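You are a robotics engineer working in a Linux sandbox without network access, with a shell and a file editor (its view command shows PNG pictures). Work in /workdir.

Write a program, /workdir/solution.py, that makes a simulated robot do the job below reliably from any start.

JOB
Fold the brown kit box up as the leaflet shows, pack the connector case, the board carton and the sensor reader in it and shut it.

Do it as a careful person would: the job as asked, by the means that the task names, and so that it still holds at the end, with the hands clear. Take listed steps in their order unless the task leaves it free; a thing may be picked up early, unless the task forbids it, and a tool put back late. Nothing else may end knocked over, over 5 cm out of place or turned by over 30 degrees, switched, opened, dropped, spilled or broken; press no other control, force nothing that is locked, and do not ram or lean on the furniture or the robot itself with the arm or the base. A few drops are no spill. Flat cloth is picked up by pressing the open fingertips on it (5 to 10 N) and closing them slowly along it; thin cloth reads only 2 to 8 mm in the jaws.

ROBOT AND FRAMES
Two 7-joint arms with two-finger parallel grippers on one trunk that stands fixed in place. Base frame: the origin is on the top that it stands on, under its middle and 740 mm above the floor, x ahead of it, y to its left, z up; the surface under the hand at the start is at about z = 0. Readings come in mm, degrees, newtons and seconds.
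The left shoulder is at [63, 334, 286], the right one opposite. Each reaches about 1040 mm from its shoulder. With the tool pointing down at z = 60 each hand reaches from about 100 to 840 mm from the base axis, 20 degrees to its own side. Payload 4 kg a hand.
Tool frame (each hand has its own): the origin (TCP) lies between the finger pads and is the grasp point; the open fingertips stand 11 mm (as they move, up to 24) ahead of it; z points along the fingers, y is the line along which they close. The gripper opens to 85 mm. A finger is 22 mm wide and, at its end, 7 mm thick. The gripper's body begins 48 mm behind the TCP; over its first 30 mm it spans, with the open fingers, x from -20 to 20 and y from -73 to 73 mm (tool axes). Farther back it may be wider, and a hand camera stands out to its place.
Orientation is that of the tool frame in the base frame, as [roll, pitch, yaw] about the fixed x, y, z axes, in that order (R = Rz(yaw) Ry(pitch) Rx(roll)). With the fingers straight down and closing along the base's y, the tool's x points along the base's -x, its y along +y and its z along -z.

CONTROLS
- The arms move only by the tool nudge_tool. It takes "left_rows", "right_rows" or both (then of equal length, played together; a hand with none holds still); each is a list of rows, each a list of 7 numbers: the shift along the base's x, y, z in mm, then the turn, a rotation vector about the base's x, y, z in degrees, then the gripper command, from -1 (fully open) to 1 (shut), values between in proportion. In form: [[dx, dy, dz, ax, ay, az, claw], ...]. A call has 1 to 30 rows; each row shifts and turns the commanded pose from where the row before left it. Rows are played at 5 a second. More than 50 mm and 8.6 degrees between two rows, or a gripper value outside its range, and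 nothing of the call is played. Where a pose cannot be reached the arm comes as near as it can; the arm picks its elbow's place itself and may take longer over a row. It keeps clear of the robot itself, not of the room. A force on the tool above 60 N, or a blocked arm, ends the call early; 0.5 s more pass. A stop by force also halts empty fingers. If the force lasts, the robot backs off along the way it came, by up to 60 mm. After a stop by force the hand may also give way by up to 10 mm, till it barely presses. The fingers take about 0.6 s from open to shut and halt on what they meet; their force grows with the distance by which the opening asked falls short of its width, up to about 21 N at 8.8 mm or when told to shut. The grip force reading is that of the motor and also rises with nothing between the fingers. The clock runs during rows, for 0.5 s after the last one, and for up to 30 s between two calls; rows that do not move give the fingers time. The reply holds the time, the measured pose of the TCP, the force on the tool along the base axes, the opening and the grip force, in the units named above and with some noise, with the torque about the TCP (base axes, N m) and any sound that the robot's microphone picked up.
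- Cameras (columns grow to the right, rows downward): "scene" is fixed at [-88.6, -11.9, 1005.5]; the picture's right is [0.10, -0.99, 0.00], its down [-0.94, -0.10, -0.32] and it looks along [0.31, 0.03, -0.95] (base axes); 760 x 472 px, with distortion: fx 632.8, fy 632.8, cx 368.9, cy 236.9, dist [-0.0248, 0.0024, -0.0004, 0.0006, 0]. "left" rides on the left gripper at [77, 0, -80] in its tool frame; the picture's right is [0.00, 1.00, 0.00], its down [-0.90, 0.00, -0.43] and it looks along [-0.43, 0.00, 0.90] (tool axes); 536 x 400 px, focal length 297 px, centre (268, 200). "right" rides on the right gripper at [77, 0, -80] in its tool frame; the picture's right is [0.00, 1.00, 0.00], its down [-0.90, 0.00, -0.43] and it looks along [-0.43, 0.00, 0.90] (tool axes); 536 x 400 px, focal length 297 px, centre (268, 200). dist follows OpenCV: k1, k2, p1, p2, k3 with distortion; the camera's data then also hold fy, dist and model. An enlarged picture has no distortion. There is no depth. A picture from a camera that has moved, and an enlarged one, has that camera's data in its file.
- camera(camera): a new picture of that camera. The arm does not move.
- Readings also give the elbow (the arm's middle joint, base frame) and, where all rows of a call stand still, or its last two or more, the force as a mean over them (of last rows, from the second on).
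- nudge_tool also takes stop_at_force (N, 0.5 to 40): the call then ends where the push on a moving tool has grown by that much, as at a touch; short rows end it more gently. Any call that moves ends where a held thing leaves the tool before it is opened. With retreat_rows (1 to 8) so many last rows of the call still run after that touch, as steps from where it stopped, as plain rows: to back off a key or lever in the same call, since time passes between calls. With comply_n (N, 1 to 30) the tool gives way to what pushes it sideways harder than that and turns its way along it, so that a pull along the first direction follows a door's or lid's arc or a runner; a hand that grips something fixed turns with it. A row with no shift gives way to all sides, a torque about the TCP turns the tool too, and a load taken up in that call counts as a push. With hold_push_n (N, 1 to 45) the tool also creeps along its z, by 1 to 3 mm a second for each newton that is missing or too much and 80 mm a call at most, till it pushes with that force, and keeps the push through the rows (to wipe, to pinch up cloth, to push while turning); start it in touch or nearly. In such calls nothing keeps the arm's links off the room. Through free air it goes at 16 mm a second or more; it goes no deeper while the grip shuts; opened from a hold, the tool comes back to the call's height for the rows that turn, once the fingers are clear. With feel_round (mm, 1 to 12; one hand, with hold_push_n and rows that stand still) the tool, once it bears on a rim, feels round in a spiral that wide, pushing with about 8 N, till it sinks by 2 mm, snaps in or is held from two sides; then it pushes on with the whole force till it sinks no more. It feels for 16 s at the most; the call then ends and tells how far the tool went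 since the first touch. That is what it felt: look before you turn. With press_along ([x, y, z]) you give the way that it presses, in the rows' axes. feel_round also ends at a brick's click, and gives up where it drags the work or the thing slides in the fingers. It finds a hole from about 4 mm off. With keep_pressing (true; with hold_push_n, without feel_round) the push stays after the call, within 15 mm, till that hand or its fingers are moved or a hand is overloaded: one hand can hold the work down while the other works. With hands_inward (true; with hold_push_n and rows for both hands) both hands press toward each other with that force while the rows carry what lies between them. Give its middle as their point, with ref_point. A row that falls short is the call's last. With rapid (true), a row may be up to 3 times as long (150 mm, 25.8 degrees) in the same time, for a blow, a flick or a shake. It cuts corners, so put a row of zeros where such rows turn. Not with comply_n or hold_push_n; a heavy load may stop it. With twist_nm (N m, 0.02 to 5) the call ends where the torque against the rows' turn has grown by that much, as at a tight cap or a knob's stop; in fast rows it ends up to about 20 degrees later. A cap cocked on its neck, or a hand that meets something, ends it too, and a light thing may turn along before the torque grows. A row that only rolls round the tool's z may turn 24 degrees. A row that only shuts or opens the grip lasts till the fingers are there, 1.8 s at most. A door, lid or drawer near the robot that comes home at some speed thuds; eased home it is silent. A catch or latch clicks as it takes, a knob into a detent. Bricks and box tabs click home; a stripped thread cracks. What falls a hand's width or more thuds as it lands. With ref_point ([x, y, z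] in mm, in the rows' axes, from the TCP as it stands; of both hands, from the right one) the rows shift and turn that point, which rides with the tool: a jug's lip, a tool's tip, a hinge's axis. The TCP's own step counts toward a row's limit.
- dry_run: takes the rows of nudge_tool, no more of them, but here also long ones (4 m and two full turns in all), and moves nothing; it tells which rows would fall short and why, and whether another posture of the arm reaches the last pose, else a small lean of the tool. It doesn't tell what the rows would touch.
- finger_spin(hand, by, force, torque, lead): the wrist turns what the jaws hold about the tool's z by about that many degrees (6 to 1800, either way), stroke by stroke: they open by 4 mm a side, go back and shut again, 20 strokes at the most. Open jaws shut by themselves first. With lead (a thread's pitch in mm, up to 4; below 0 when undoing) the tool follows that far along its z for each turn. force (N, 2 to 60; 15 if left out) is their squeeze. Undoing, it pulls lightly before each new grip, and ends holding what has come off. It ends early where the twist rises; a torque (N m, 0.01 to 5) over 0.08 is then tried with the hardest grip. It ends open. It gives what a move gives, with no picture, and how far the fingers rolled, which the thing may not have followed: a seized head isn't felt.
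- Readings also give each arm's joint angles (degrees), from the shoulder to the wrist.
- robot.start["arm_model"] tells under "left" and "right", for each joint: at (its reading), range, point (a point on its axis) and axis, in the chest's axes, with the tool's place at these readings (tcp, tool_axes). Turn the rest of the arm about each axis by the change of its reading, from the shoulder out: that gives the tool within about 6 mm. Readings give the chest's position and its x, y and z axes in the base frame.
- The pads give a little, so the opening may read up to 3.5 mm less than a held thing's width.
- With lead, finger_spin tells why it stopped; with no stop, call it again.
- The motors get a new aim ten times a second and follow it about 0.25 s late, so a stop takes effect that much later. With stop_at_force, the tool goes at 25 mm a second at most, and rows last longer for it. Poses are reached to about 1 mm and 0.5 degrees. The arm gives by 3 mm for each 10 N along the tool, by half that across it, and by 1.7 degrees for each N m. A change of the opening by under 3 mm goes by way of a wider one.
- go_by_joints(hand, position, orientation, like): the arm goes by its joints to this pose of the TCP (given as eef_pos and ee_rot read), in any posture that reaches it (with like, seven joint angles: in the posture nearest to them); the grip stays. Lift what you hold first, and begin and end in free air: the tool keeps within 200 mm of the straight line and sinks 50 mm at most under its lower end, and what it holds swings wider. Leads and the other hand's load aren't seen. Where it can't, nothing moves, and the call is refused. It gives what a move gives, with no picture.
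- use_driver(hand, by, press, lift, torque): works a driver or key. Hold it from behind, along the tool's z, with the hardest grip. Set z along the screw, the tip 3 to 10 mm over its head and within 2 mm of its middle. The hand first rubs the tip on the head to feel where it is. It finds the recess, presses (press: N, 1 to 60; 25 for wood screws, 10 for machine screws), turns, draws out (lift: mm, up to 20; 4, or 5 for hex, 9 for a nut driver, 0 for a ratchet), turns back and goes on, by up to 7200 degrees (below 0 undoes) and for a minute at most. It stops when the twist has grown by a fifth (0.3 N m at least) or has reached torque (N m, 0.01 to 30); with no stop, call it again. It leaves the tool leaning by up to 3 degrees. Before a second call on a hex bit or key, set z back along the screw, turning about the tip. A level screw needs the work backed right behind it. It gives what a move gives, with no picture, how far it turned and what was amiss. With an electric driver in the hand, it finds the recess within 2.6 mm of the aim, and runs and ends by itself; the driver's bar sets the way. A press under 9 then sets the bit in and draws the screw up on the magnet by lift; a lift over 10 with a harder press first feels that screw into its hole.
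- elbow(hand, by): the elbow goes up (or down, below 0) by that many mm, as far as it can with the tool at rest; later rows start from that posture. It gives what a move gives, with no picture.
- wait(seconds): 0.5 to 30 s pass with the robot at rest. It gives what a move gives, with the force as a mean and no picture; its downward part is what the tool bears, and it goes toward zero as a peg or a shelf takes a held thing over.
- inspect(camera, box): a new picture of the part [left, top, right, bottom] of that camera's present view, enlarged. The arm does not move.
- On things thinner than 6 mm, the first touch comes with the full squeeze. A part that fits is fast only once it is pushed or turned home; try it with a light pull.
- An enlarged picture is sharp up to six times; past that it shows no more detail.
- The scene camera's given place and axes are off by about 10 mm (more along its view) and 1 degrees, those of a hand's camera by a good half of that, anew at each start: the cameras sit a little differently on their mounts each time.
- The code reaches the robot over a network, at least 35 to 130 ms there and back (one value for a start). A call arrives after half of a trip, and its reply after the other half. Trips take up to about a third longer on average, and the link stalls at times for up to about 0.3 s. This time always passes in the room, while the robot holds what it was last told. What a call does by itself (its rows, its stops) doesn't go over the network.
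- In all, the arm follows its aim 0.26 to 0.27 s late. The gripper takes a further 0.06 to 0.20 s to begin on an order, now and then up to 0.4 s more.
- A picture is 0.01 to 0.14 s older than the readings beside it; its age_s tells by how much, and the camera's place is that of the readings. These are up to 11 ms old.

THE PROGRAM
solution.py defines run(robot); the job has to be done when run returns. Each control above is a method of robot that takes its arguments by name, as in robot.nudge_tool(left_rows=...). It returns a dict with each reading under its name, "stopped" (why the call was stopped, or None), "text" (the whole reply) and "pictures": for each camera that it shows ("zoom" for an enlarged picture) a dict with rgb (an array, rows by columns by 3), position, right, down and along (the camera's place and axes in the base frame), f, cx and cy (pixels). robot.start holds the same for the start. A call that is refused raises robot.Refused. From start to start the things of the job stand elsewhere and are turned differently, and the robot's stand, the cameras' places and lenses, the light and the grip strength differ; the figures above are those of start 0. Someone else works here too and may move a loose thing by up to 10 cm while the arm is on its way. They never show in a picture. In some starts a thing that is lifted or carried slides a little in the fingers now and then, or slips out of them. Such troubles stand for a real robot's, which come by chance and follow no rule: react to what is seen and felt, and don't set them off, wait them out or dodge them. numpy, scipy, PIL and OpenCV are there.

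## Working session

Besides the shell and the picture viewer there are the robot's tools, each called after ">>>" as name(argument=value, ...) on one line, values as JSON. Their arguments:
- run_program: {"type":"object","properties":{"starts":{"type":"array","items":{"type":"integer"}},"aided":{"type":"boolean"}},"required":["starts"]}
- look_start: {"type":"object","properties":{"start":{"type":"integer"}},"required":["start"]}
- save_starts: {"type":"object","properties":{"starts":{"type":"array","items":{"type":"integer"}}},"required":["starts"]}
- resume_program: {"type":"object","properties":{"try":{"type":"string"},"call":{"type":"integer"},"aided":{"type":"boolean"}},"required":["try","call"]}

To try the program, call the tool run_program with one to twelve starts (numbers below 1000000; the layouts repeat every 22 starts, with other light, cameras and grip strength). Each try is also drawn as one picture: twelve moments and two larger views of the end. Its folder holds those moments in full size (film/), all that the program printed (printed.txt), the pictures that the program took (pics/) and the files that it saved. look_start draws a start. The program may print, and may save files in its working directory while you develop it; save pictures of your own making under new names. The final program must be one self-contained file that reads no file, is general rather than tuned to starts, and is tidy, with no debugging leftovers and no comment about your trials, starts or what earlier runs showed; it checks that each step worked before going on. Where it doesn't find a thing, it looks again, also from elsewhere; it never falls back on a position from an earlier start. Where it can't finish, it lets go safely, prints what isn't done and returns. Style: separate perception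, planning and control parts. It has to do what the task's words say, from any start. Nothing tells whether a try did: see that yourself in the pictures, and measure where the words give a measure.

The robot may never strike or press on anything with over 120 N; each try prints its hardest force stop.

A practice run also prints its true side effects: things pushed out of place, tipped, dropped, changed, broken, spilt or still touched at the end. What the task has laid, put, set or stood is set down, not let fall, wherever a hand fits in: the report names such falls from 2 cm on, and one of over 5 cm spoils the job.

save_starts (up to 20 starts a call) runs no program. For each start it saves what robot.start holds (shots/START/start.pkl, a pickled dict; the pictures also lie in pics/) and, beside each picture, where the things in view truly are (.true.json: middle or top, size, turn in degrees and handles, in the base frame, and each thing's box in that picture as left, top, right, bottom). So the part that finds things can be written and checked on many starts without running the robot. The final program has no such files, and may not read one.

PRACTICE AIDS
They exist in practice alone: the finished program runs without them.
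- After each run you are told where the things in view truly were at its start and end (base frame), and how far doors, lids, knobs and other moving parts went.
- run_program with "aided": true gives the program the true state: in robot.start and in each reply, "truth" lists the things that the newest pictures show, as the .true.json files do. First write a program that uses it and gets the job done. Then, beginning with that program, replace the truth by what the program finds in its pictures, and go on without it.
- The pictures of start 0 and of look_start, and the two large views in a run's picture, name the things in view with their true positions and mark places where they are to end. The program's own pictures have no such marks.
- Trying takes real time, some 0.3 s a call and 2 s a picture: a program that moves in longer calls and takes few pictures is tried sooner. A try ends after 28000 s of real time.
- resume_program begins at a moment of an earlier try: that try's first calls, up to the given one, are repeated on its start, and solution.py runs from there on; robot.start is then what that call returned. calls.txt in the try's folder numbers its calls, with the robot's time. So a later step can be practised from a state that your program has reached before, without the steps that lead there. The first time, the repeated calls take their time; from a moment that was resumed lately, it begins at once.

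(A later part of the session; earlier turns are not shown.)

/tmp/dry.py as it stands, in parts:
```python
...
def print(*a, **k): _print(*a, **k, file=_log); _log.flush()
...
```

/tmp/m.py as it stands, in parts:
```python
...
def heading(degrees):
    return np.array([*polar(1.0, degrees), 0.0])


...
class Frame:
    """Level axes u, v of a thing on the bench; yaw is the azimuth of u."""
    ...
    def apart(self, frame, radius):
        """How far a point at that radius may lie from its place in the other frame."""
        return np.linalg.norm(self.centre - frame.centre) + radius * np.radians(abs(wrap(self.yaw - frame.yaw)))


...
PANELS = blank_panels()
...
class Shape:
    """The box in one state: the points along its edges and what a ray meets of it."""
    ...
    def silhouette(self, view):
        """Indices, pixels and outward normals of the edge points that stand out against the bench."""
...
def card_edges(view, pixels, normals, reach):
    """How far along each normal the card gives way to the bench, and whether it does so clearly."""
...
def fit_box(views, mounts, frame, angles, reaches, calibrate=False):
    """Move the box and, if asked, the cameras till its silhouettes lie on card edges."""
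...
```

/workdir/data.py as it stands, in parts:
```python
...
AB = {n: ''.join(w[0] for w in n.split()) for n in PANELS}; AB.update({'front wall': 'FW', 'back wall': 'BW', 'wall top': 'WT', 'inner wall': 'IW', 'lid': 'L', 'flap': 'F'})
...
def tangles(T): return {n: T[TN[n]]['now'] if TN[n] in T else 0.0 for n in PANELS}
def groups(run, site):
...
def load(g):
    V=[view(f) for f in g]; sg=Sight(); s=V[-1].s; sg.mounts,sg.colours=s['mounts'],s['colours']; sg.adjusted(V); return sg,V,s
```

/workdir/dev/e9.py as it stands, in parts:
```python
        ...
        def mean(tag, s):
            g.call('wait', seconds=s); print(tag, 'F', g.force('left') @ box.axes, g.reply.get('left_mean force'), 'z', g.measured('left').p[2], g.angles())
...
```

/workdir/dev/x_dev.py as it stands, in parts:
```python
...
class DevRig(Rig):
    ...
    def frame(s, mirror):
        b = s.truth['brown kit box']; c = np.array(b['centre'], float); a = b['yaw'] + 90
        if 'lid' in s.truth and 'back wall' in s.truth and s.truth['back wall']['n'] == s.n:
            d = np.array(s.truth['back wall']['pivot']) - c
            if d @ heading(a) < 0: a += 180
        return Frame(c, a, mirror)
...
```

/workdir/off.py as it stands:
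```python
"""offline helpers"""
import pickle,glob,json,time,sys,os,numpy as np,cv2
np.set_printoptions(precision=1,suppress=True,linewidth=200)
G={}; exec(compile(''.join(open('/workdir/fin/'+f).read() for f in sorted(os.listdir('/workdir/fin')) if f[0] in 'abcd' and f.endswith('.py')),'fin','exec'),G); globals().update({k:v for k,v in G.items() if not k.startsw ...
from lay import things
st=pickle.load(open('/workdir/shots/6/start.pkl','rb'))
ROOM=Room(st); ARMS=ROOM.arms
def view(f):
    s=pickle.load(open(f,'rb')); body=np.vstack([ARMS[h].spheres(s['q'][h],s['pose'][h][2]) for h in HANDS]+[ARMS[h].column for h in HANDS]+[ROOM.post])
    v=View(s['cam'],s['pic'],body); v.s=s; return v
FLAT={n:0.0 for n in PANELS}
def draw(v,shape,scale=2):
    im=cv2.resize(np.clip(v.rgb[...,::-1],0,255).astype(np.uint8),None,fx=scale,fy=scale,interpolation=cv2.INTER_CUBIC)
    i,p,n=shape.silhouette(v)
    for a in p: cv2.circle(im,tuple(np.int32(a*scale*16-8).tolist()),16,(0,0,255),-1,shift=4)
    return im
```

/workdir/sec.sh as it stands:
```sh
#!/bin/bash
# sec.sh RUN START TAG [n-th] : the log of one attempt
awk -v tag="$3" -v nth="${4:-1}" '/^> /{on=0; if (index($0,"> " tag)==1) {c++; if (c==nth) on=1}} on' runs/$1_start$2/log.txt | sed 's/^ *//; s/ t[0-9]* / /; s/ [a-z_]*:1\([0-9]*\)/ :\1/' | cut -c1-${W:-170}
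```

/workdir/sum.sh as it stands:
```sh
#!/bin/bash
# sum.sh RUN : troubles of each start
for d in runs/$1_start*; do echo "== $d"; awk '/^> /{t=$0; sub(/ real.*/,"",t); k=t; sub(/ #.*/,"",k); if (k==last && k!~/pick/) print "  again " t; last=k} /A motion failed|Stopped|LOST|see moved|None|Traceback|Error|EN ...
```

```bash
cd /workdir; python3 - <<'E'
import re,glob,collections
rows=collections.defaultdict(list)
for f in sorted(glob.glob('runs/058_start*/log.txt')):
    tag='';k=0
    for l in open(f):
        if l.startswith('> '): tag=l[2:].split(' #')[0]; k=0
        m=re.match(r'  see (still|moved) n(\d+) s([\d.]+) d([\d.]+)',l)
        if m:
            k+=1; rows[tag,k].append('%s%s/%s/%s'%('*' if m[1]=='moved' else '',m[2],m[3][1:] if m[3][0]=='0' else '1',m[4]))
for k,v in rows.items(): print(k,' '.join(v))
E
./sum.sh 058
```

```text
('slide', 1) 124/.98/0.7 129/.99/0.2 127/1/0.8 125/.98/1.2 131/.92/0.1 122/.96/0.2 119/.99/0.6 129/.98/0.4
('slide', 2) 99/.91/0.8 103/.90/1.1 112/.93/0.7 115/.95/1.3 87/.78/0.4 106/.91/0.1 77/.90/0.4 106/.95/0.6
('crease far side', 1) 179/.87/1.0 197/.87/0.5 169/.86/0.7 179/.83/0.8 193/.85/1.0 155/.84/0.5 170/.88/0.2 169/.87/0.6
('crease far side', 2) 100/.75/1.1 127/.79/0.8 120/.88/0.6 103/.86/2.1 105/.69/0.7 126/.85/0.8 110/.87/0.4 143/.89/0.7
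('crease near side', 1) 166/.78/0.5 163/.71/1.0 151/.77/0.7 163/.74/1.4 184/.79/1.7 132/.71/0.2 146/.70/0.9 155/.72/0.3 163/.78/0.2
('crease near side', 2) 78/.63/0.9 80/.58/2.1 109/.78/0.8 86/.64/2.1 96/.70/2.7 *45/.41/1.0 73/.53/1.1 92/.68/0.8 107/.74/0.7
('ear far front ear', 1) 153/.82/0.7 177/.82/1.0 182/.91/1.3 158/.80/0.6 218/.94/1.2 173/.89/0.5 204/.86/0.2 202/.92/1.2
('ear far front ear', 2) 55/.79/0.9 75/.77/1.0 59/.78/1.9 74/.73/0.6 66/.82/1.1 65/.79/1.0 65/.77/1.3 72/.82/1.9
('ear near front ear', 1) 117/.76/0.9 87/.60/1.2 98/.64/1.1 80/.58/1.7 82/.61/1.9 103/.65/1.7 103/.64/1.8 72/.52/1.8 99/.65/1.1 92/.61/1.6 99/.58/1.5 103/.64/2.3 101/.63/1.6
('ear near front ear', 2) 72/.66/0.3 66/.58/1.0 *37/.36/3.6 *38/.37/2.8 *37/.37/3.7 *39/.38/3.3 *40/.39/3.1 63/.56/3.1 60/.53/1.2 43/.51/2.5 61/.55/2.4 *47/.42/2.1 52/.47/2.2
('ear near back ear', 1) 124/.80/0.9 126/.76/0.4 113/.69/0.9 101/.61/1.5 115/.71/0.6 115/.69/0.4 112/.67/0.7
('ear near back ear', 2) 95/.70/1.0 96/.68/0.5 73/.54/1.5 74/.52/1.3 81/.58/0.7 94/.69/0.5 77/.60/0.7
('ear far back ear', 1) 121/.79/0.6 106/.72/0.4 106/.71/1.3 115/.76/0.9 103/.71/0.5 121/.78/0.3 98/.69/1.3
('ear far back ear', 2) 62/.60/0.3 63/.57/0.9 65/.62/1.7 75/.66/1.0 67/.63/1.2 69/.64/1.1 64/.61/1.8
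('stand far side', 1) 103/.74/0.7 96/.77/1.1 99/.71/0.7 102/.71/0.4 95/.69/0.7 120/.79/0.5 106/.71/0.7
('stand far side', 2) 73/.68/0.8 73/.65/1.0 66/.59/1.0 72/.65/0.3 65/.59/1.0 83/.75/0.5 61/.58/1.2
('stand near side', 1) 129/.83/0.6 115/.74/1.3 103/.67/1.0 87/.60/0.6 106/.70/0.6 110/.68/0.2 103/.64/1.3
('stand near side', 2) 94/.76/0.6 67/.59/1.2 64/.51/0.9 70/.52/0.9 81/.63/0.8 81/.63/0.5 64/.48/1.0
('roll_front', 1) 110/.98/2.1 119/.73/4.5 103/.80/1.4 100/.79/0.9 112/.87/1.8 105/.84/0.7 126/.71/0.6 130/.73/1.0 107/.86/0.6 134/.62/0.6 129/.81/1.5 122/.68/0.8 155/.86/1.1 109/.83/0.5
('roll_front', 2) 54/.92/2.6 75/.62/1.6 63/.81/1.1 59/.80/1.0 60/.82/2.0 53/.84/1.1 72/.60/1.1 81/.66/1.1 59/.84/1.5 78/.59/0.5 111/.85/1.3 100/.77/1.8 96/.75/1.4 61/.80/1.1
('drag', 1) 67/.78/0.3 44/.51/0.6 45/.52/0.8 59/.69/3.2 55/.59/1.2 66/.75/1.3 68/.78/0.8
('crease far wing', 1) 114/.90/1.2 125/.98/0.4 111/1/0.4 122/.92/1.3 124/.96/0.3 136/.99/0.2 133/.98/1.2
('crease far wing', 2) 63/.85/1.0 79/.98/0.8 61/.91/1.5 78/.94/1.7 85/.97/0.6 85/.97/0.5 88/.98/1.7
('crease flap', 1) 131/.89/1.1 133/.99/1.4 137/.99/1.0 139/.99/1.1 133/.94/1.3 139/.92/0.7 144/.95/1.4
('crease flap', 2) 58/.82/2.1 68/.97/1.2 61/.94/1.0 67/.92/2.2 75/.90/1.4 75/.83/0.6 82/.93/1.9
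('crease near wing', 1) 119/.94/2.3 130/.98/0.7 118/.96/1.2 109/.87/1.5 113/.91/1.0 133/.99/0.7 118/.87/0.5
('crease near wing', 2) 48/.60/1.7 57/.74/1.6 47/.73/2.0 42/.58/2.5 62/.73/1.9 68/.64/0.5 51/.59/0.7
('back_wall', 1) 144/.81/1.2 206/.90/1.7 191/.86/1.0 185/.77/0.6 169/.75/1.1 203/.82/1.2 203/.86/0.1
('back_wall', 2) 112/.81/1.6 103/.83/1.1 97/.76/0.7 99/.74/1.6 112/.71/1.8 115/.84/1.7 120/.75/0.6
('shut', 1) 147/.80/1.9 112/.62/2.3 99/.55/2.2 133/.72/0.9 144/.74/2.1 159/.84/1.6 134/.64/1.1
== runs/058_start16
  [> roll_front] A motion failed: the tabs did not click home
  again > roll_front #271 t619
  [> shut] END #486 t1090 real 1532 b=0 FW=89 WT=83 IW=96 BW=86 L=91 F=88 fs=89 fw=87 fbe=89 ffe=90 ns=89 nw=89 nbe=89 nfe=90
== runs/058_start17
  [> pick_and_place board carton] A motion failed: stopped in row 21 (left hand): the held thing left the tool; the commanded pose is now the measured one
  [> pick_and_place board carton] A motion failed: stopped in row 17 (left hand): the held thing left the tool; the commanded pose is now the measured one
  [> shut] END #516 t1142 real 1538 b=0 FW=89 WT=81 IW=98 BW=86 L=91 F=88 fs=89 fw=88 fbe=89 ffe=90 ns=89 nw=88 nbe=89 nfe=90
== runs/058_start2
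  [> ear near front ear]   see moved n37 s0.36 d3.6
  [> ear near front ear] A motion failed: the box is not where it was
  again > ear near front ear #152 t377
  [> ear near front ear]   see moved n38 s0.37 d2.8
  [> ear near front ear] A motion failed: the box is not where it was
  again > ear near front ear #167 t404
  [> ear near front ear]   see moved n37 s0.37 d3.7
  [> ear near front ear] A motion failed: the box is not where it was
  again > ear near front ear #182 t432
  [> ear near front ear]   see moved n39 s0.38 d3.3
  [> ear near front ear] A motion failed: the box is not where it was
  again > ear near front ear #197 t460
  [> ear near front ear]   see moved n40 s0.39 d3.1
  [> ear near front ear] A motion failed: the box is not where it was
  [> ear near front ear] Stopped: the card does not stay where it should. Not done: fold in the near front ear; fold in the near back ear; fold in the far back ear; stand the far side uprigh
  [> ear near front ear] END #212 t488 real 773 b=0 FW=0 WT=0 IW=0 BW=0 L=0 F=0 fs=80 fw=0 fbe=-39 ffe=84 ns=87 nw=1 nbe=-40 nfe=-37
== runs/058_start3
  [> pick_and_place board carton] A motion failed: a pose was out of reach
  [> pick_and_place board carton] A motion failed: a pose was out of reach
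  [> pick_and_place board carton] A motion failed: a pose was out of reach
  [> pick_and_place board carton] A motion failed: a pose was out of reach
  [> shut] END #481 t1046 real 1470 b=0 FW=89 WT=81 IW=98 BW=86 L=91 F=87 fs=89 fw=87 fbe=89 ffe=90 ns=89 nw=88 nbe=89 nfe=90
== runs/058_start4
  [> pick_and_place connector case] A motion failed: the connector case is not where it was
  [> shut] END #482 t1118 real 1554 b=0 FW=89 WT=82 IW=97 BW=86 L=91 F=88 fs=89 fw=88 fbe=89 ffe=90 ns=88 nw=87 nbe=89 nfe=90
== runs/058_start5
  [> crease near side]   see moved n45 s0.41 d1.0
  [> crease near side] A motion failed: the box is not where it was
  again > crease near side #99 t234
  [> roll_front] A motion failed: the tabs did not click home
  again > roll_front #267 t560
  [> roll_front] A motion failed: stopped in row 7 (right hand): the force on the tool passed its limit at 66 N (the readings are from after the stop); the commanded pose is now the measured
  again > roll_front #288 t605
  [> shut] END #509 t1071 real 1541 b=0 FW=89 WT=85 IW=94 BW=86 L=91 F=88 fs=89 fw=87 fbe=89 ffe=90 ns=89 nw=88 nbe=89 nfe=90
== runs/058_start7
  [> roll_front] A motion failed: the tabs did not click home
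  again > roll_front #282 t627
  [> roll_front] A motion failed: the tabs did not click home
  again > roll_front #312 t695
  [> roll_front] A motion failed: stopped in row 7 (right hand): the force on the tool passed its limit at 66 N (the readings are from after the stop); the commanded pose is now the measured
  again > roll_front #333 t740
  [> roll_front] A motion failed: stopped in row 7 (right hand): the force on the tool passed its limit at 67 N (the readings are from after the stop); the commanded pose is now the measured
  again > roll_front #354 t787
  [> shut] END #574 t1277 real 1670 b=0 FW=89 WT=86 IW=93 BW=86 L=91 F=88 fs=89 fw=87 fbe=89 ffe=90 ns=89 nw=87 nbe=89 nfe=90
== runs/058_start9
  [> ear near front ear]   see moved n47 s0.42 d2.1
  [> ear near front ear] A motion failed: the box is not where it was
  again > ear near front ear #150 t358
  [> shut] END #469 t1014 real 1460 b=0 FW=89 WT=81 IW=98 BW=86 L=91 F=88 fs=89 fw=87 fbe=89 ffe=90 ns=89 nw=87 nbe=89 nfe=90
```

```bash
cd /workdir; cat data.py vis.py mont.py | head -80; ls runs/058_start2 | head -30; grep -n "near front ear" -A12 runs/058_start2/log.txt | head -30 | cut -c1-150
```

```text
"""groups of shots with truth"""
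from off import *
TN = {n: 'brown kit box ' + n.replace('far', 'right').replace('near', 'left').replace('wing', 'lid wing').replace('flap', 'lid flap') for n in PANELS}
AB = {n: ''.join(w[0] for w in n.split()) for n in PANELS}; AB.update({'front wall': 'FW', 'back wall': 'BW', 'wall top': 'WT', 'inner wall': 'IW', 'lid': 'L', 'flap': 'F'})
def tframe(T,n): return Frame(*T[n]['centre'][:2],T[n]['yaw'])
def tangles(T): return {n: T[TN[n]]['now'] if TN[n] in T else 0.0 for n in PANELS}
def groups(run, site):
    out=[]; last=None
    for f in sorted(glob.glob(f'runs/{run}/shot*.pkl')):
        d=pickle.load(open(f,'rb'))
        if d['site'].startswith(site):
            if last==d['n']-1: out[-1].append(f)
            else: out.append([f])
            last=d['n']
    return out
def load(g):
    V=[view(f) for f in g]; sg=Sight(); s=V[-1].s; sg.mounts,sg.colours=s['mounts'],s['colours']; sg.adjusted(V); return sg,V,s
import cv2,numpy as np,json
def load(path):
    p=json.load(open(path+'.json')); p={k:(np.array(v) if isinstance(v,list) else v) for k,v in p.items()}
    p['rgb']=cv2.imread(path+'.png')[:,:,::-1].copy(); return p
def proj(p,X):
    d=np.asarray(X,float)-p['position']; z=d@p['along']; x=d@p['right']/z; y=d@p['down']/z
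    if 'dist' in p:
        k1,k2,p1,p2,k3=p['dist']; r=x*x+y*y; f=1+k1*r+k2*r*r+k3*r**3
        x,y=x*f+2*p1*x*y+p2*(r+2*x*x), y*f+p1*(r+2*y*y)+2*p2*x*y
    return np.stack([p['f']*x+p['cx'],p.get('fy',p['f'])*y+p['cy']],-1)
def ray(p,uv):
    K=np.array([[p['f'],0,p['cx']],[0,p.get('fy',p['f']),p['cy']],[0,0,1]])
    xy=cv2.undistortPoints(np.array([[uv]],float),K,p.get('dist',np.zeros(5)))[0,0]
    d=p['along']+xy[0]*p['right']+xy[1]*p['down']; return d/np.linalg.norm(d)
def hit(p,uv,z=0):
    d=ray(p,uv); return p['position']+d*(z-p['position'][2])/d[2]
import sys,cv2,numpy as np,glob
# usage: mont.py cols width files...
cols=int(sys.argv[1]); W=int(sys.argv[2]); fs=[f for a in sys.argv[3:] for f in sorted(glob.glob(a))]
ims=[]
for f in fs:
    im=cv2.imread(f); im=cv2.resize(im,(W,int(im.shape[0]*W/im.shape[1])),interpolation=cv2.INTER_AREA if W<im.shape[1] else cv2.INTER_CUBIC)
    cv2.putText(im,f.split('/')[-1][:-4],(3,14),0,0.5,(0,255,255),1); ims.append(im)
H=max(i.shape[0] for i in ims)
ims=[np.vstack([i,np.zeros((H-i.shape[0],W,3),np.uint8)]) for i in ims]
while len(ims)%cols: ims.append(np.zeros_like(ims[0]))
cv2.imwrite('/workdir/v/a.png',np.vstack([np.hstack(ims[k:k+cols]) for k in range(0,len(ims),cols)]))
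calls.txt
film
film.png
log.txt
pics
printed.txt
shot005.pkl
shot006.pkl
shot010.pkl
shot011.pkl
shot015.pkl
shot016.pkl
shot019.pkl
shot026.pkl
shot031.pkl
shot038.pkl
shot043.pkl
shot050.pkl
shot054.pkl
shot055.pkl
shot057.pkl
shot058.pkl
shot069.pkl
shot070.pkl
shot074.pkl
shot075.pkl
shot077.pkl
shot078.pkl
shot094.pkl
shot095.pkl
142:> ear near front ear #137 t345 real 556
143-  #138 t355 engage:1283 J 
144-  #139 t361 engage:1283 J 
145-  #140 t362 engage:1283 l F1 0 0 w0 z54.9 r F0 0 -1 w0 z57.0 
146-  see still n98 s0.64 d1.1
147-  #143 t364 engage:1284 l F1 0 0 w0 z8.3 r F0 0 0 w0 z12.3 nfe=-37
148-  see moved n37 s0.36 d3.6
149-A motion failed: the box is not where it was
150-  #146 t368 withdraw:1244 l F0 0 1 w0 z69.1 
151-  #147 t371 withdraw:1244 r F0 0 0 w0 z71.7 
152-  #148 t374 attempt:1648 J 
153-  #149 t376 attempt:1648 J 
154-  #150 t377 attempt:1648 l F0 -1 -1 w0 z155.7 r F0 -1 0 w0 z156.0 
--
158:> ear near front ear #152 t377 real 605
159-  #153 t385 engage:1283 J 
160-  #154 t388 engage:1283 J 
161-  #155 t390 engage:1283 l F0 0 0 w0 z54.2 r F0 0 1 w0 z56.9 
162-  see still n80 s0.58 d1.7
163-  #158 t391 engage:1284 l F1 0 -1 w0 z9.3 r F0 0 0 w0 z11.0 
164-  see moved n38 s0.37 d2.8
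165-A motion failed: the box is not where it was
166-  #161 t395 withdraw:1244 l F0 -1 0 w0 z69.5 
167-  #162 t398 withdraw:1244 r F0 1 0 w0 z71.5 
168-  #163 t401 attempt:1648 J 
169-  #164 t403 attempt:1648 J 
170-  #165 t404 attempt:1648 l F0 -1 0 w0 z155.9 r F0 0 0 w0 z155.7 
--
174:> ear near front ear #167 t404 real 650
175-  #168 t413 engage:1283 J 
```

```bash
cd /workdir; cat off.py; cat > t_moved.py <<'E'
from data import *
import sys
g=['runs/058_start2/shot144.pkl','runs/058_start2/shot145.pkl'] if len(sys.argv)<2 else sys.argv[1:]
sg,V,s=load(g)
box=Frame(*s['box']); ang=s['angles']; ims=[]
print({AB[n]:(ang[n],round(tangles(s['truth'])[n])) for n in PANELS})
sh=Shape(box,ang)
for v in V:
    im=np.clip(v.raw-2,0,255).astype(np.uint8)[:,:,::-1].copy(); im=cv2.resize(im,None,fx=1.6,fy=1.6)
    idx,px,nr=sh.silhouette(v); off,clear=card_edges(v,px,nr,4)
    for p,c,o in zip(px,clear,off): cv2.circle(im,tuple(np.int32(p*1.6)),2,(0,255,0) if c and abs(o)<2.5 else (0,255,255) if c else (0,0,255),-1)
    ims.append(im)
cv2.imwrite('v/a.png',np.hstack(ims))
E
python3 t_moved.py
```

```text
"""offline helpers"""
import pickle,glob,json,time,sys,os,numpy as np,cv2
np.set_printoptions(precision=1,suppress=True,linewidth=200)
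G={}; exec(compile(''.join(open('/workdir/fin/'+f).read() for f in sorted(os.listdir('/workdir/fin')) if f[0] in 'abcd' and f.endswith('.py')),'fin','exec'),G); globals().update({k:v for k,v in G.items() if not k.startswith('__')})
from lay import things
st=pickle.load(open('/workdir/shots/6/start.pkl','rb'))
ROOM=Room(st); ARMS=ROOM.arms
def view(f):
    s=pickle.load(open(f,'rb')); body=np.vstack([ARMS[h].spheres(s['q'][h],s['pose'][h][2]) for h in HANDS]+[ARMS[h].column for h in HANDS]+[ROOM.post])
    v=View(s['cam'],s['pic'],body); v.s=s; return v
FLAT={n:0.0 for n in PANELS}
def draw(v,shape,scale=2):
    im=cv2.resize(np.clip(v.rgb[...,::-1],0,255).astype(np.uint8),None,fx=scale,fy=scale,interpolation=cv2.INTER_CUBIC)
    i,p,n=shape.silhouette(v)
    for a in p: cv2.circle(im,tuple(np.int32(a*scale*16-8).tolist()),16,(0,0,255),-1,shift=4)
    return im
{'b': (0.0, 0), 'FW': (0.0, 0), 'WT': (0.0, 0), 'IW': (0.0, 0), 'BW': (0.0, 0), 'L': (0.0, 0), 'F': (0.0, 0), 'fs': (82.0, 80), 'fw': (0.0, 0), 'fbe': (-39, -39), 'ffe': (85.0, 84), 'ns': (87, 87), 'nw': (0.0, 1), 'nbe': (-39, -40), 'nfe': (-39, -37)}
```

View /workdir/v/a.png

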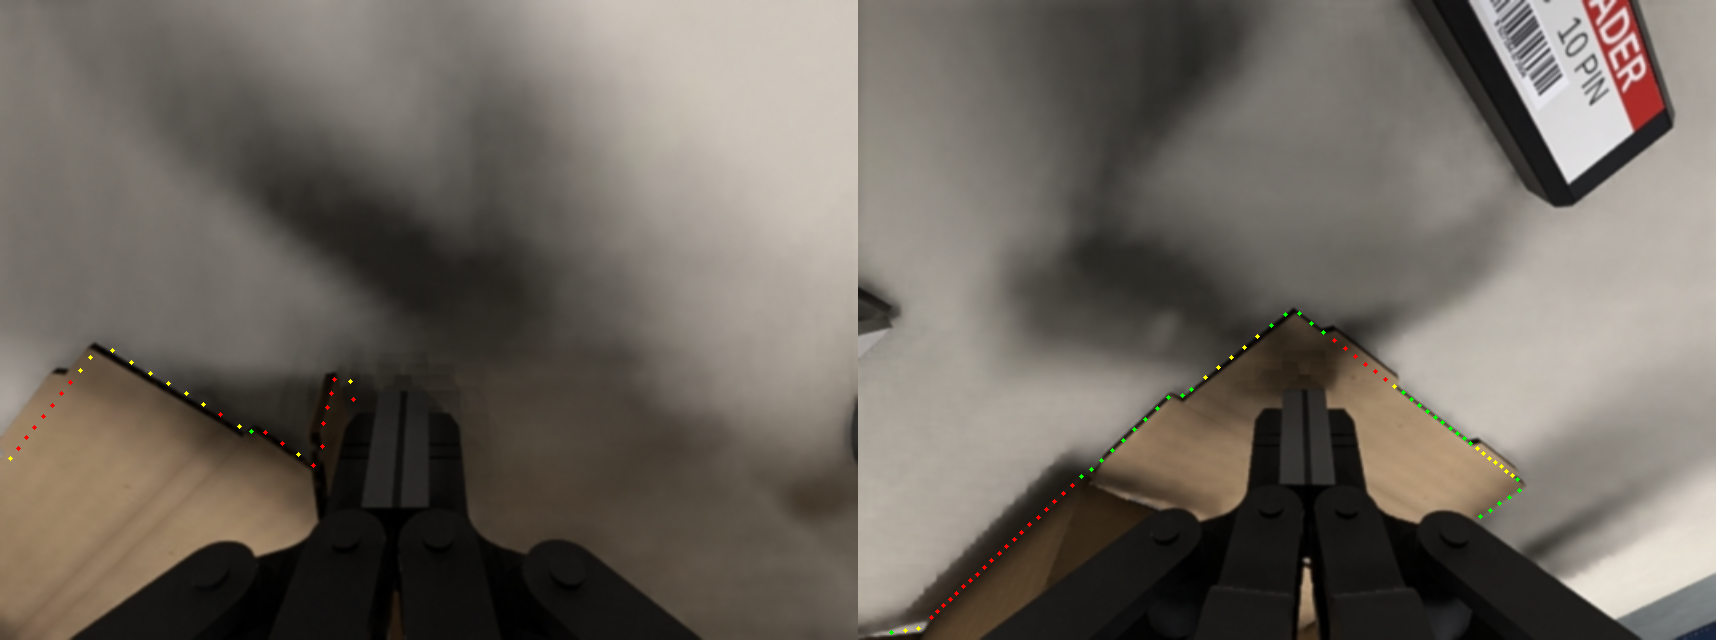

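```bash
cd /workdir; cat > t_moved2.py <<'E'
from data import *
import sys,collections
rng=np.random.default_rng(0); res=collections.defaultdict(list)
for run in sys.argv[1:]:
    gs=groups(run,'confirm')
    for g in gs:
        sg,V,s=load(g); box=Frame(*s['box']); ang=s['angles']
        low=min(v.s['pose'][v.hand][0][2] for v in V)<50
        f=fit_box(V,sg.mounts,box,ang,(8,4)); res[low,0].append((f.found,f.support,f.frame.apart(box,100)))
        for d in (12,25,60):
            a=rng.uniform(0,360); b=Frame(*(box.centre+d*heading(a))[:2],box.yaw+rng.uniform(-1,1)*d/5)
            f=fit_box(V,sg.mounts,b,ang,(8,4)); res[low,d].append((f.found,f.support,f.frame.apart(b,100)))
pickle.dump(dict(res),open('/tmp/moved_%s.pkl'%sys.argv[1],'wb'))
E
export OMP_NUM_THREADS=1; (time python3 t_moved2.py 058_start2 058_start5 058_start9 058_start3) 2>&1 | grep real & python3 t_moved2.py 058_start4 058_start7 058_start16 058_start17; wait
python3 - <<'E'
import pickle,numpy as np
A=pickle.load(open('/tmp/moved_058_start2.pkl','rb'));B=pickle.load(open('/tmp/moved_058_start4.pkl','rb'))
for k in sorted(A):
    r=np.array(A[k]+B[k]); print(k,len(r),'support pct',np.percentile(r[:,1],[0,5,25,50,75,95,100]).round(2), *['th%.2f/%d:%.2f'%(t,n,np.mean((r[:,1]<t)|((r[:,0]>n)&(r[:,2]>6)))) for t,n in((.45,40),(.35,30),(.3,25),(.25,20))])
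E
```

```text
real	1m2.341s
(np.False_, 0) 130 support pct [0.51 0.59 0.7  0.79 0.88 0.99 1.  ] th0.45/40:0.00 th0.35/30:0.00 th0.30/25:0.00 th0.25/20:0.00
(np.False_, 12) 130 support pct [0.   0.18 0.42 0.68 0.8  0.97 1.  ] th0.45/40:1.00 th0.35/30:0.99 th0.30/25:0.99 th0.25/20:0.97
(np.False_, 25) 130 support pct [0.   0.   0.06 0.15 0.26 0.57 0.83] th0.45/40:1.00 th0.35/30:1.00 th0.30/25:1.00 th0.25/20:0.98
(np.False_, 60) 130 support pct [0.   0.   0.   0.   0.06 0.17 0.31] th0.45/40:1.00 th0.35/30:1.00 th0.30/25:1.00 th0.25/20:1.00
(np.True_, 0) 116 support pct [0.36 0.42 0.6  0.73 0.83 0.95 0.98] th0.45/40:0.06 th0.35/30:0.00 th0.30/25:0.00 th0.25/20:0.00
(np.True_, 12) 116 support pct [0.   0.   0.25 0.43 0.66 0.94 0.98] th0.45/40:0.98 th0.35/30:0.96 th0.30/25:0.97 th0.25/20:0.94
(np.True_, 25) 116 support pct [0.   0.   0.   0.05 0.18 0.38 0.82] th0.45/40:0.99 th0.35/30:0.99 th0.30/25:0.99 th0.25/20:0.98
(np.True_, 60) 116 support pct [0.   0.   0.   0.   0.   0.22 0.46] th0.45/40:0.99 th0.35/30:0.98 th0.30/25:0.97 th0.25/20:0.97
```

```bash
cd /workdir; ./sec.sh 058 3 "pick_and_place board" 1 | head -24; grep -n "move \|out of reach" runs/058_start3/log.txt | cut -c1-220
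```

```text
> pick_and_place board carton #19 real 80
#20 :712 l F0 0 1 w64 z32.4 
see low boar 0.4/0.0 0.74
move left -90 0 48.0 0 z10 n4 351 198 > 322 355
#22 :574 l F0 0 0 w64 z5.9 
#23 :575 l F0 -1 0 w48 z2.8 boar=(350 199 9 y164)
#24 :569 l F0 0 0 w48 z12.8 boar=(322 358 19 y90)
#25 :580 l F0 1 0 w48 z3.1 boar=(321 355 9 y90) stopped in row 3 (left hand): the force on the tool changed by as much as was asked
#26 :587 l F0 -1 0 w53 z3.8 
#27 :588 l F0 -1 0 w53 z63.7 
see boar 1.0/-1.0 0.74 0.72
#29 :648 J 
#30 :648 J 
#31 :648 l F0 1 0 w85 z199.1 r F0 0 0 w44 z75.8 
22:  move left -90 0 48.0 0 z10 n4 351 198 > 322 355
36:  move right -90 0 28.0 15 z10 n4 330 -179 > 325 -245
50:  move left 90 9 32.0 0 z10 n4 257 265 > 322 278
376:  move left 90 0 32.0 0 z49 n7 323 279 > 199 -46
397:  move left 90 0 48.0 0 z49 n7 322 355 > 275 -48
401:  #399 t865 carry:1569 l F0 0 0 w48 z51.3 boar=(330 287 57 y175 t1) left hand out of reach, approached as far as the arm can: row 15 (row 15: joint 6, 7 at its end (1 is at the shoulder); short by 8.0 mm and 8.0 degr
403:  #400 t866 move_item:1585 l F0 0 0 w48 z35.7 boar=(331 289 42 y175 t1) left hand out of reach, approached as far as the arm can: row 4 (row 4: joint 6, 7 at its end (1 is at the shoulder); short by 6.0 mm and 0.0 de
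404:A motion failed: a pose was out of reach
410:  #403 t873 attempt:1648 l F1 0 0 w55 z186.5 r F0 -1 1 w85 z232.2  left hand out of reach, approached as far as the arm can: row 3 (row 3: joint 6, 7 at its end (1 is at the shoulder); short by 12.0 mm and 0.0 degree
411:A motion failed: a pose was out of reach
413:  #406 t874 attempt:1648 l F1 -1 1 w55 z195.8 r F0 0 0 w85 z251.6  left hand out of reach, approached as far as the arm can: row 1 (row 1: joint 6, 7 at its end (1 is at the shoulder); short by 28.0 mm and 0.0 degree
414:A motion failed: a pose was out of reach
416:  #409 t875 attempt:1648 l F1 -1 0 w55 z205.4 r F0 0 0 w85 z262.9  left hand out of reach, approached as far as the arm can: row 1 (row 1: joint 6, 7 at its end (1 is at the shoulder); short by 22.0 mm and 0.0 degree
417:A motion failed: a pose was out of reach
435:  move left -90 0 48.0 0 z49 n7 331 289 > 275 -47
454:  move right 0 0 66.0 15 z49 n4 323 -246 > 234 -43
```

```bash
cd /workdir; for i in 1 2 3 4; do ./sec.sh 058 17 "pick_and_place board" $i | grep -v "^#.* J" | head -14; done; grep -h "see low" runs/058_*/log.txt | awk '{printf "%s %s %s; ", $3,$4,$5}'
```

```text
> pick_and_place board carton #31 real 133
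#32 :712 l F0 0 0 w64 z34.2 
see low boar 0.5/0.0 0.68
move left 90 20 48.0 0 z26 n4 123 188 > 322 355
#34 :574 l F0 0 0 w64 z9.6 
#35 :575 l F0 -1 0 w48 z6.5 boar=(122 189 9 y168)
#36 :569 l F0 0 0 w48 z32.6 boar=(319 354 35 y-90)
#37 :580 l F-1 0 0 w48 z6.6 boar=(320 355 9 y-89) stopped in row 7 (left hand): the force on the tool changed by as much as was asked
#38 :587 l F0 1 0 w53 z7.2 
#39 :588 l F1 0 1 w53 z66.3 
see boar 0.0/0.0 0.72 0.71
#43 :648 l F0 -1 0 w85 z198.6 r F0 0 0 w82 z81.8 
> pick_and_place board carton #394 real 1193
#395 :712 l F0 1 0 w65 z30.9 
see low boar 1.0/-1.0 0.67
move left 90 0 48.0 0 z49 n7 319 354 > 274 -45
#397 :574 l F1 0 1 w65 z7.7 
#398 :575 l F1 0 0 w48 z4.6 boar=(321 355 9 y-89)
#399 :569 l F0 0 0 w36 z51.6 boar=(364 136 9 y-90) stopped in row 21 (left hand): the held thing left the tool
A motion failed: stopped in row 21 (left hand): the held thing left the tool; the commanded pose is now the measured one
#400 :244 l F0 0 0 w36 z112.5 
#401 :648 l F0 0 -1 w36 z263.3 r F0 -1 0 w85 z274.2 
#404 :648 l F0 0 0 w85 z279.3 r F0 0 -1 w85 z278.9 
#409 :648 l F0 0 0 w85 z279.1 r F0 0 0 w85 z279.1 
#414 :648 l F1 0 0 w85 z278.6 r F0 1 -1 w85 z278.5 
see box 0.3/-0.3 n784 s0.94
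> pick_and_place board carton #424 real 1294
#425 :712 l F0 0 -1 w64 z31.5 
see low boar 0.6/1.0 0.67
move left -90 0 48.0 0 z49 n7 363 136 > 274 -46
#427 :574 l F-1 0 0 w64 z6.7 
#428 :575 l F0 0 1 w48 z3.7 boar=(364 135 9 y-89)
#429 :569 l F0 0 -1 w36 z50.6 boar=(357 163 9 y-28) stopped in row 17 (left hand): the held thing left the tool
A motion failed: stopped in row 17 (left hand): the held thing left the tool; the commanded pose is now the measured one
#430 :244 l F1 0 1 w36 z111.1 
#431 :648 l F0 -1 0 w36 z262.6 r F0 0 0 w85 z273.7 
#434 :648 l F0 0 0 w85 z278.6 r F0 0 0 w85 z278.8 
#439 :648 l F0 0 1 w85 z278.9 r F0 -1 1 w85 z279.1 
#444 :648 l F0 1 0 w85 z279.2 r F-1 0 0 w85 z278.7 
see box 0.4/-0.3 n791 s0.95
> pick_and_place board carton #452 real 1377
#453 :712 l F0 1 0 w64 z31.4 
see low boar 0.4/1.0 0.69
move left 90 4 48.0 0 z49 n7 357 163 > 274 -45
#455 :574 l F0 1 0 w64 z7.8 
#456 :575 l F0 1 0 w48 z4.9 boar=(356 163 9 y-28)
#457 :569 l F0 0 -1 w48 z54.1 boar=(317 -33 58 y-46)
#458 :569 l F1 0 0 w48 z54.6 boar=(273 -46 58 y-1)
#459 :580 l F0 0 1 w48 z7.7 box=(240 -48 1 y0) conn=(198 -45 11 y-1) boar=(274 -44 11 y-1) stopped in row 11 (left hand): the force on the tool changed by as much as was 
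#460 :587 l F0 0 1 w53 z8.5 box=(243 -48 2 y0) conn=(200 -45 12 y-1) boar=(277 -45 12 y-1)
#461 :588 l F0 0 0 w53 z69.6 
see boar 0.2/0.0 0.62 0.62
#463 :648 l F-1 -1 0 w53 z151.5 r F0 0 0 w85 z174.2 
#466 :648 l F0 0 0 w53 z159.5 r F0 0 1 w85 z168.7 
boar 1.7/0.0 0.73; conn 2.0/0.0 0.78; sens 1.8/1.0 0.66; conn 1.9/0.0 0.83; boar 0.8/0.0 0.71; sens 0.3/0.0 0.76; conn 1.3/0.0 0.76; boar 0.5/0.0 0.68; sens 1.5/0.0 0.71; conn 0.5/0.0 0.74; boar 1.0/-1.0 0.67; boar 0.6/1.0 0.67; boar 0.4/1.0 0.69; sens 0.7/0.0 0.76; conn 1.6/-1.0 0.80; sens 1.2/-1.0 0.71; boar 0.3/0.0 0.68; boar 0.4/0.0 0.74; sens 1.9/0.0 0.72; conn 0.3/0.0 0.80; conn 0.2/1.0 0.80; boar 0.9/0.0 0.69; boar 0.5/0.0 0.71; sens 0.8/0.0 0.74; boar 0.8/0.0 0.72; conn 63.1/0.0 0.42; sens 0.7/0.0 0.81; conn 3.0/0.0 0.68; conn 0.5/-1.0 0.76; boar 1.0/0.0 0.71; sens 0.7/0.0 0.78; boar 1.0/0.0 0.73; conn 1.0/0.0 0.78; conn 2.0/0.0 0.77; boar 1.0/0.0 0.74; sens 0.2/0.0 0.69; boar 0.8/0.0 0.71; conn 1.3/0.0 0.81; sens 1.7/0.0 0.69; sens 2.2/0.0 0.65; conn 0.9/0.0 0.78; boar 0.0/1.0 0.71; sens 1.0/0.0 0.73; boar 1.5/-1.0 0.74; conn 1.6/0.0 0.75; sens 1.0/-1.0 0.67; conn 0.8/0.0 0.76; boar 0.5/0.0 0.71; sens 0.7/-1.0 0.73; 
```

```bash
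cd /workdir; sed -n 385,436p runs/058_start3/log.txt | cut -c1-260; cat runs/058_start17/printed.txt | tail -5; python3 - <<'E'
import pickle,glob,numpy as np
np.set_printoptions(precision=1,suppress=True,linewidth=200)
for f in sorted(glob.glob('runs/058_start3/shot39*.pkl')+glob.glob('runs/058_start3/shot40*.pkl')):
    d=pickle.load(open(f,'rb')); print(f[-11:],d['site'],d['q']['left'],d['pose']['left'][0])
st=pickle.load(open('/workdir/shots/6/start.pkl','rb')); print(st['arm_model']['left']['range'])
E
```

```text
  #386 t829 attempt:1648 l F0 0 1 w37 z149.8 r F0 0 1 w85 z173.6 
  #387 t832 attempt:1648 J 
  #388 t834 attempt:1648 J 
  #389 t835 attempt:1648 l F0 1 -1 w37 z157.9 r F-1 1 0 w85 z168.6 
  see box 1.8/0.7 n212 s0.83
  see conn 1.1/-1.0 0.65 0.65
  #392 t852 attempt:1648 J 
  #393 t854 attempt:1648 J 
  #394 t855 attempt:1648 l F0 0 0 w64 z79.6 r F0 0 0 w85 z173.7 
> pick_and_place board carton #394 t855 real 1238
  #395 t856 pick_and_place:1712 l F0 0 0 w64 z33.8 
  see low boar 0.9/0.0 0.69
  move left 90 0 48.0 0 z49 n7 322 355 > 275 -48
  #397 t859 move_item:1574 l F0 -1 1 w64 z5.3 
  #398 t860 move_item:1575 l F0 0 0 w48 z2.3 boar=(321 354 9 y90)
  ! pick_and_place board carton carry:1569 -55 l-post 31 17 | -275 lj7
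  #399 t865 carry:1569 l F0 0 0 w48 z51.3 boar=(330 287 57 y175 t1) left hand out of reach, approached as far as the arm can: row 15 (row 15: joint 6, 7 at its end (1 is at the shoulder); short by 8.0 mm and 8.0 degree
  ! pick_and_place board carton move_item:1585 46 l-leaf | -2 lj6
  #400 t866 move_item:1585 l F0 0 0 w48 z35.7 boar=(331 289 42 y175 t1) left hand out of reach, approached as far as the arm can: row 4 (row 4: joint 6, 7 at its end (1 is at the shoulder); short by 6.0 mm and 0.0 degrees)
A motion failed: a pose was out of reach
  ! pick_and_place board carton withdraw:1240 56 l-leaf | 0 lj6
  #401 t868 withdraw:1240 l F0 1 0 w55 z37.1 boar=(331 289 9 y175)
  ! pick_and_place board carton withdraw:1244 58 l-leaf | 0 lj6
  #402 t871 withdraw:1244 l F0 -1 0 w55 z98.4 
  ! pick_and_place board carton attempt:1648 73 r-col 13 5 | -5 lj7
  #403 t873 attempt:1648 l F1 0 0 w55 z186.5 r F0 -1 1 w85 z232.2  left hand out of reach, approached as far as the arm can: row 3 (row 3: joint 6, 7 at its end (1 is at the shoulder); short by 12.0 mm and 0.0 degrees
A motion failed: a pose was out of reach
  ! pick_and_place board carton attempt:1648 73 r-col 13 6 | -4 lj6
  #406 t874 attempt:1648 l F1 -1 1 w55 z195.8 r F0 0 0 w85 z251.6  left hand out of reach, approached as far as the arm can: row 1 (row 1: joint 6, 7 at its end (1 is at the shoulder); short by 28.0 mm and 0.0 degrees
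A motion failed: a pose was out of reach
  ! pick_and_place board carton attempt:1648 74 r-col 13 6 | -4 lj6
  #409 t875 attempt:1648 l F1 -1 0 w55 z205.4 r F0 0 0 w85 z262.9  left hand out of reach, approached as far as the arm can: row 1 (row 1: joint 6, 7 at its end (1 is at the shoulder); short by 22.0 mm and 0.0 degrees
A motion failed: a pose was out of reach
  see box 1.4/1.3 n333 s1.00
  see conn 1.1/-1.0 0.66 0.66
  see boar 0.5/0.0 0.75
  see sens 1.7/0.0 0.65 0.65
  #412 t895 attempt:1648 J 
  #413 t897 attempt:1648 J 
  #414 t899 attempt:1648 J 
  #415 t900 attempt:1648 l F0 -1 0 w55 z160.0 r F0 0 0 w85 z168.8 
  see box 1.7/0.7 n215 s0.84
  see conn 0.5/-1.0 0.66 0.66
  see boar 1.4/-1.0 0.65 0.65
  #418 t913 attempt:1648 J 
  #419 t915 attempt:1648 J 
  #420 t916 attempt:1648 l F0 -1 0 w64 z80.3 r F0 0 0 w85 z173.7 
> pick_and_place board carton #420 t916 real 1306
  #421 t917 pick_and_place:1712 l F0 0 0 w64 z33.4 
  see low boar 0.5/0.0 0.71
  move left -90 0 48.0 0 z49 n7 331 289 > 275 -47
  #423 t920 move_item:1574 l F-1 0 0 w64 z5.5 
shot390.pkl look:1690 [ 42.4   6.2  -5.3 128.8 -13.6  36.1  54.4] [240.6  64.2 180.2]
shot391.pkl look:1690 [ 42.4   6.2  -5.3 128.8 -13.6  36.1  54.4] [240.6  64.2 180.2]
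shot396.pkl pick_and_place:1713 [   0.    25.7    7.4  139.6  -12.6   15.2 -158.1] [322.5 354.7  51.4]
shot404.pkl survey:1677 [  53.2   76.9  138.3  126.1  -47.3  117.4 -175.3] [328.6 290.9 206. ]
shot405.pkl survey:1677 [  53.2   76.9  138.3  126.1  -47.3  117.4 -175.3] [328.6 290.9 206. ]
shot407.pkl survey:1677 [  53.1   75.7  138.9  125.2  -46.3  117.5 -175.2] [327.5 292.4 215.3]
shot408.pkl survey:1677 [  53.1   75.7  138.9  125.2  -46.3  117.5 -175.2] [327.5 292.4 215.3]
[[-175.0, 175.0], [-126.0, 126.0], [-175.0, 175.0], [2.0, 145.0], [-175.0, 175.0], [-117.0, 117.0], [-175.0, 175.0]]
```

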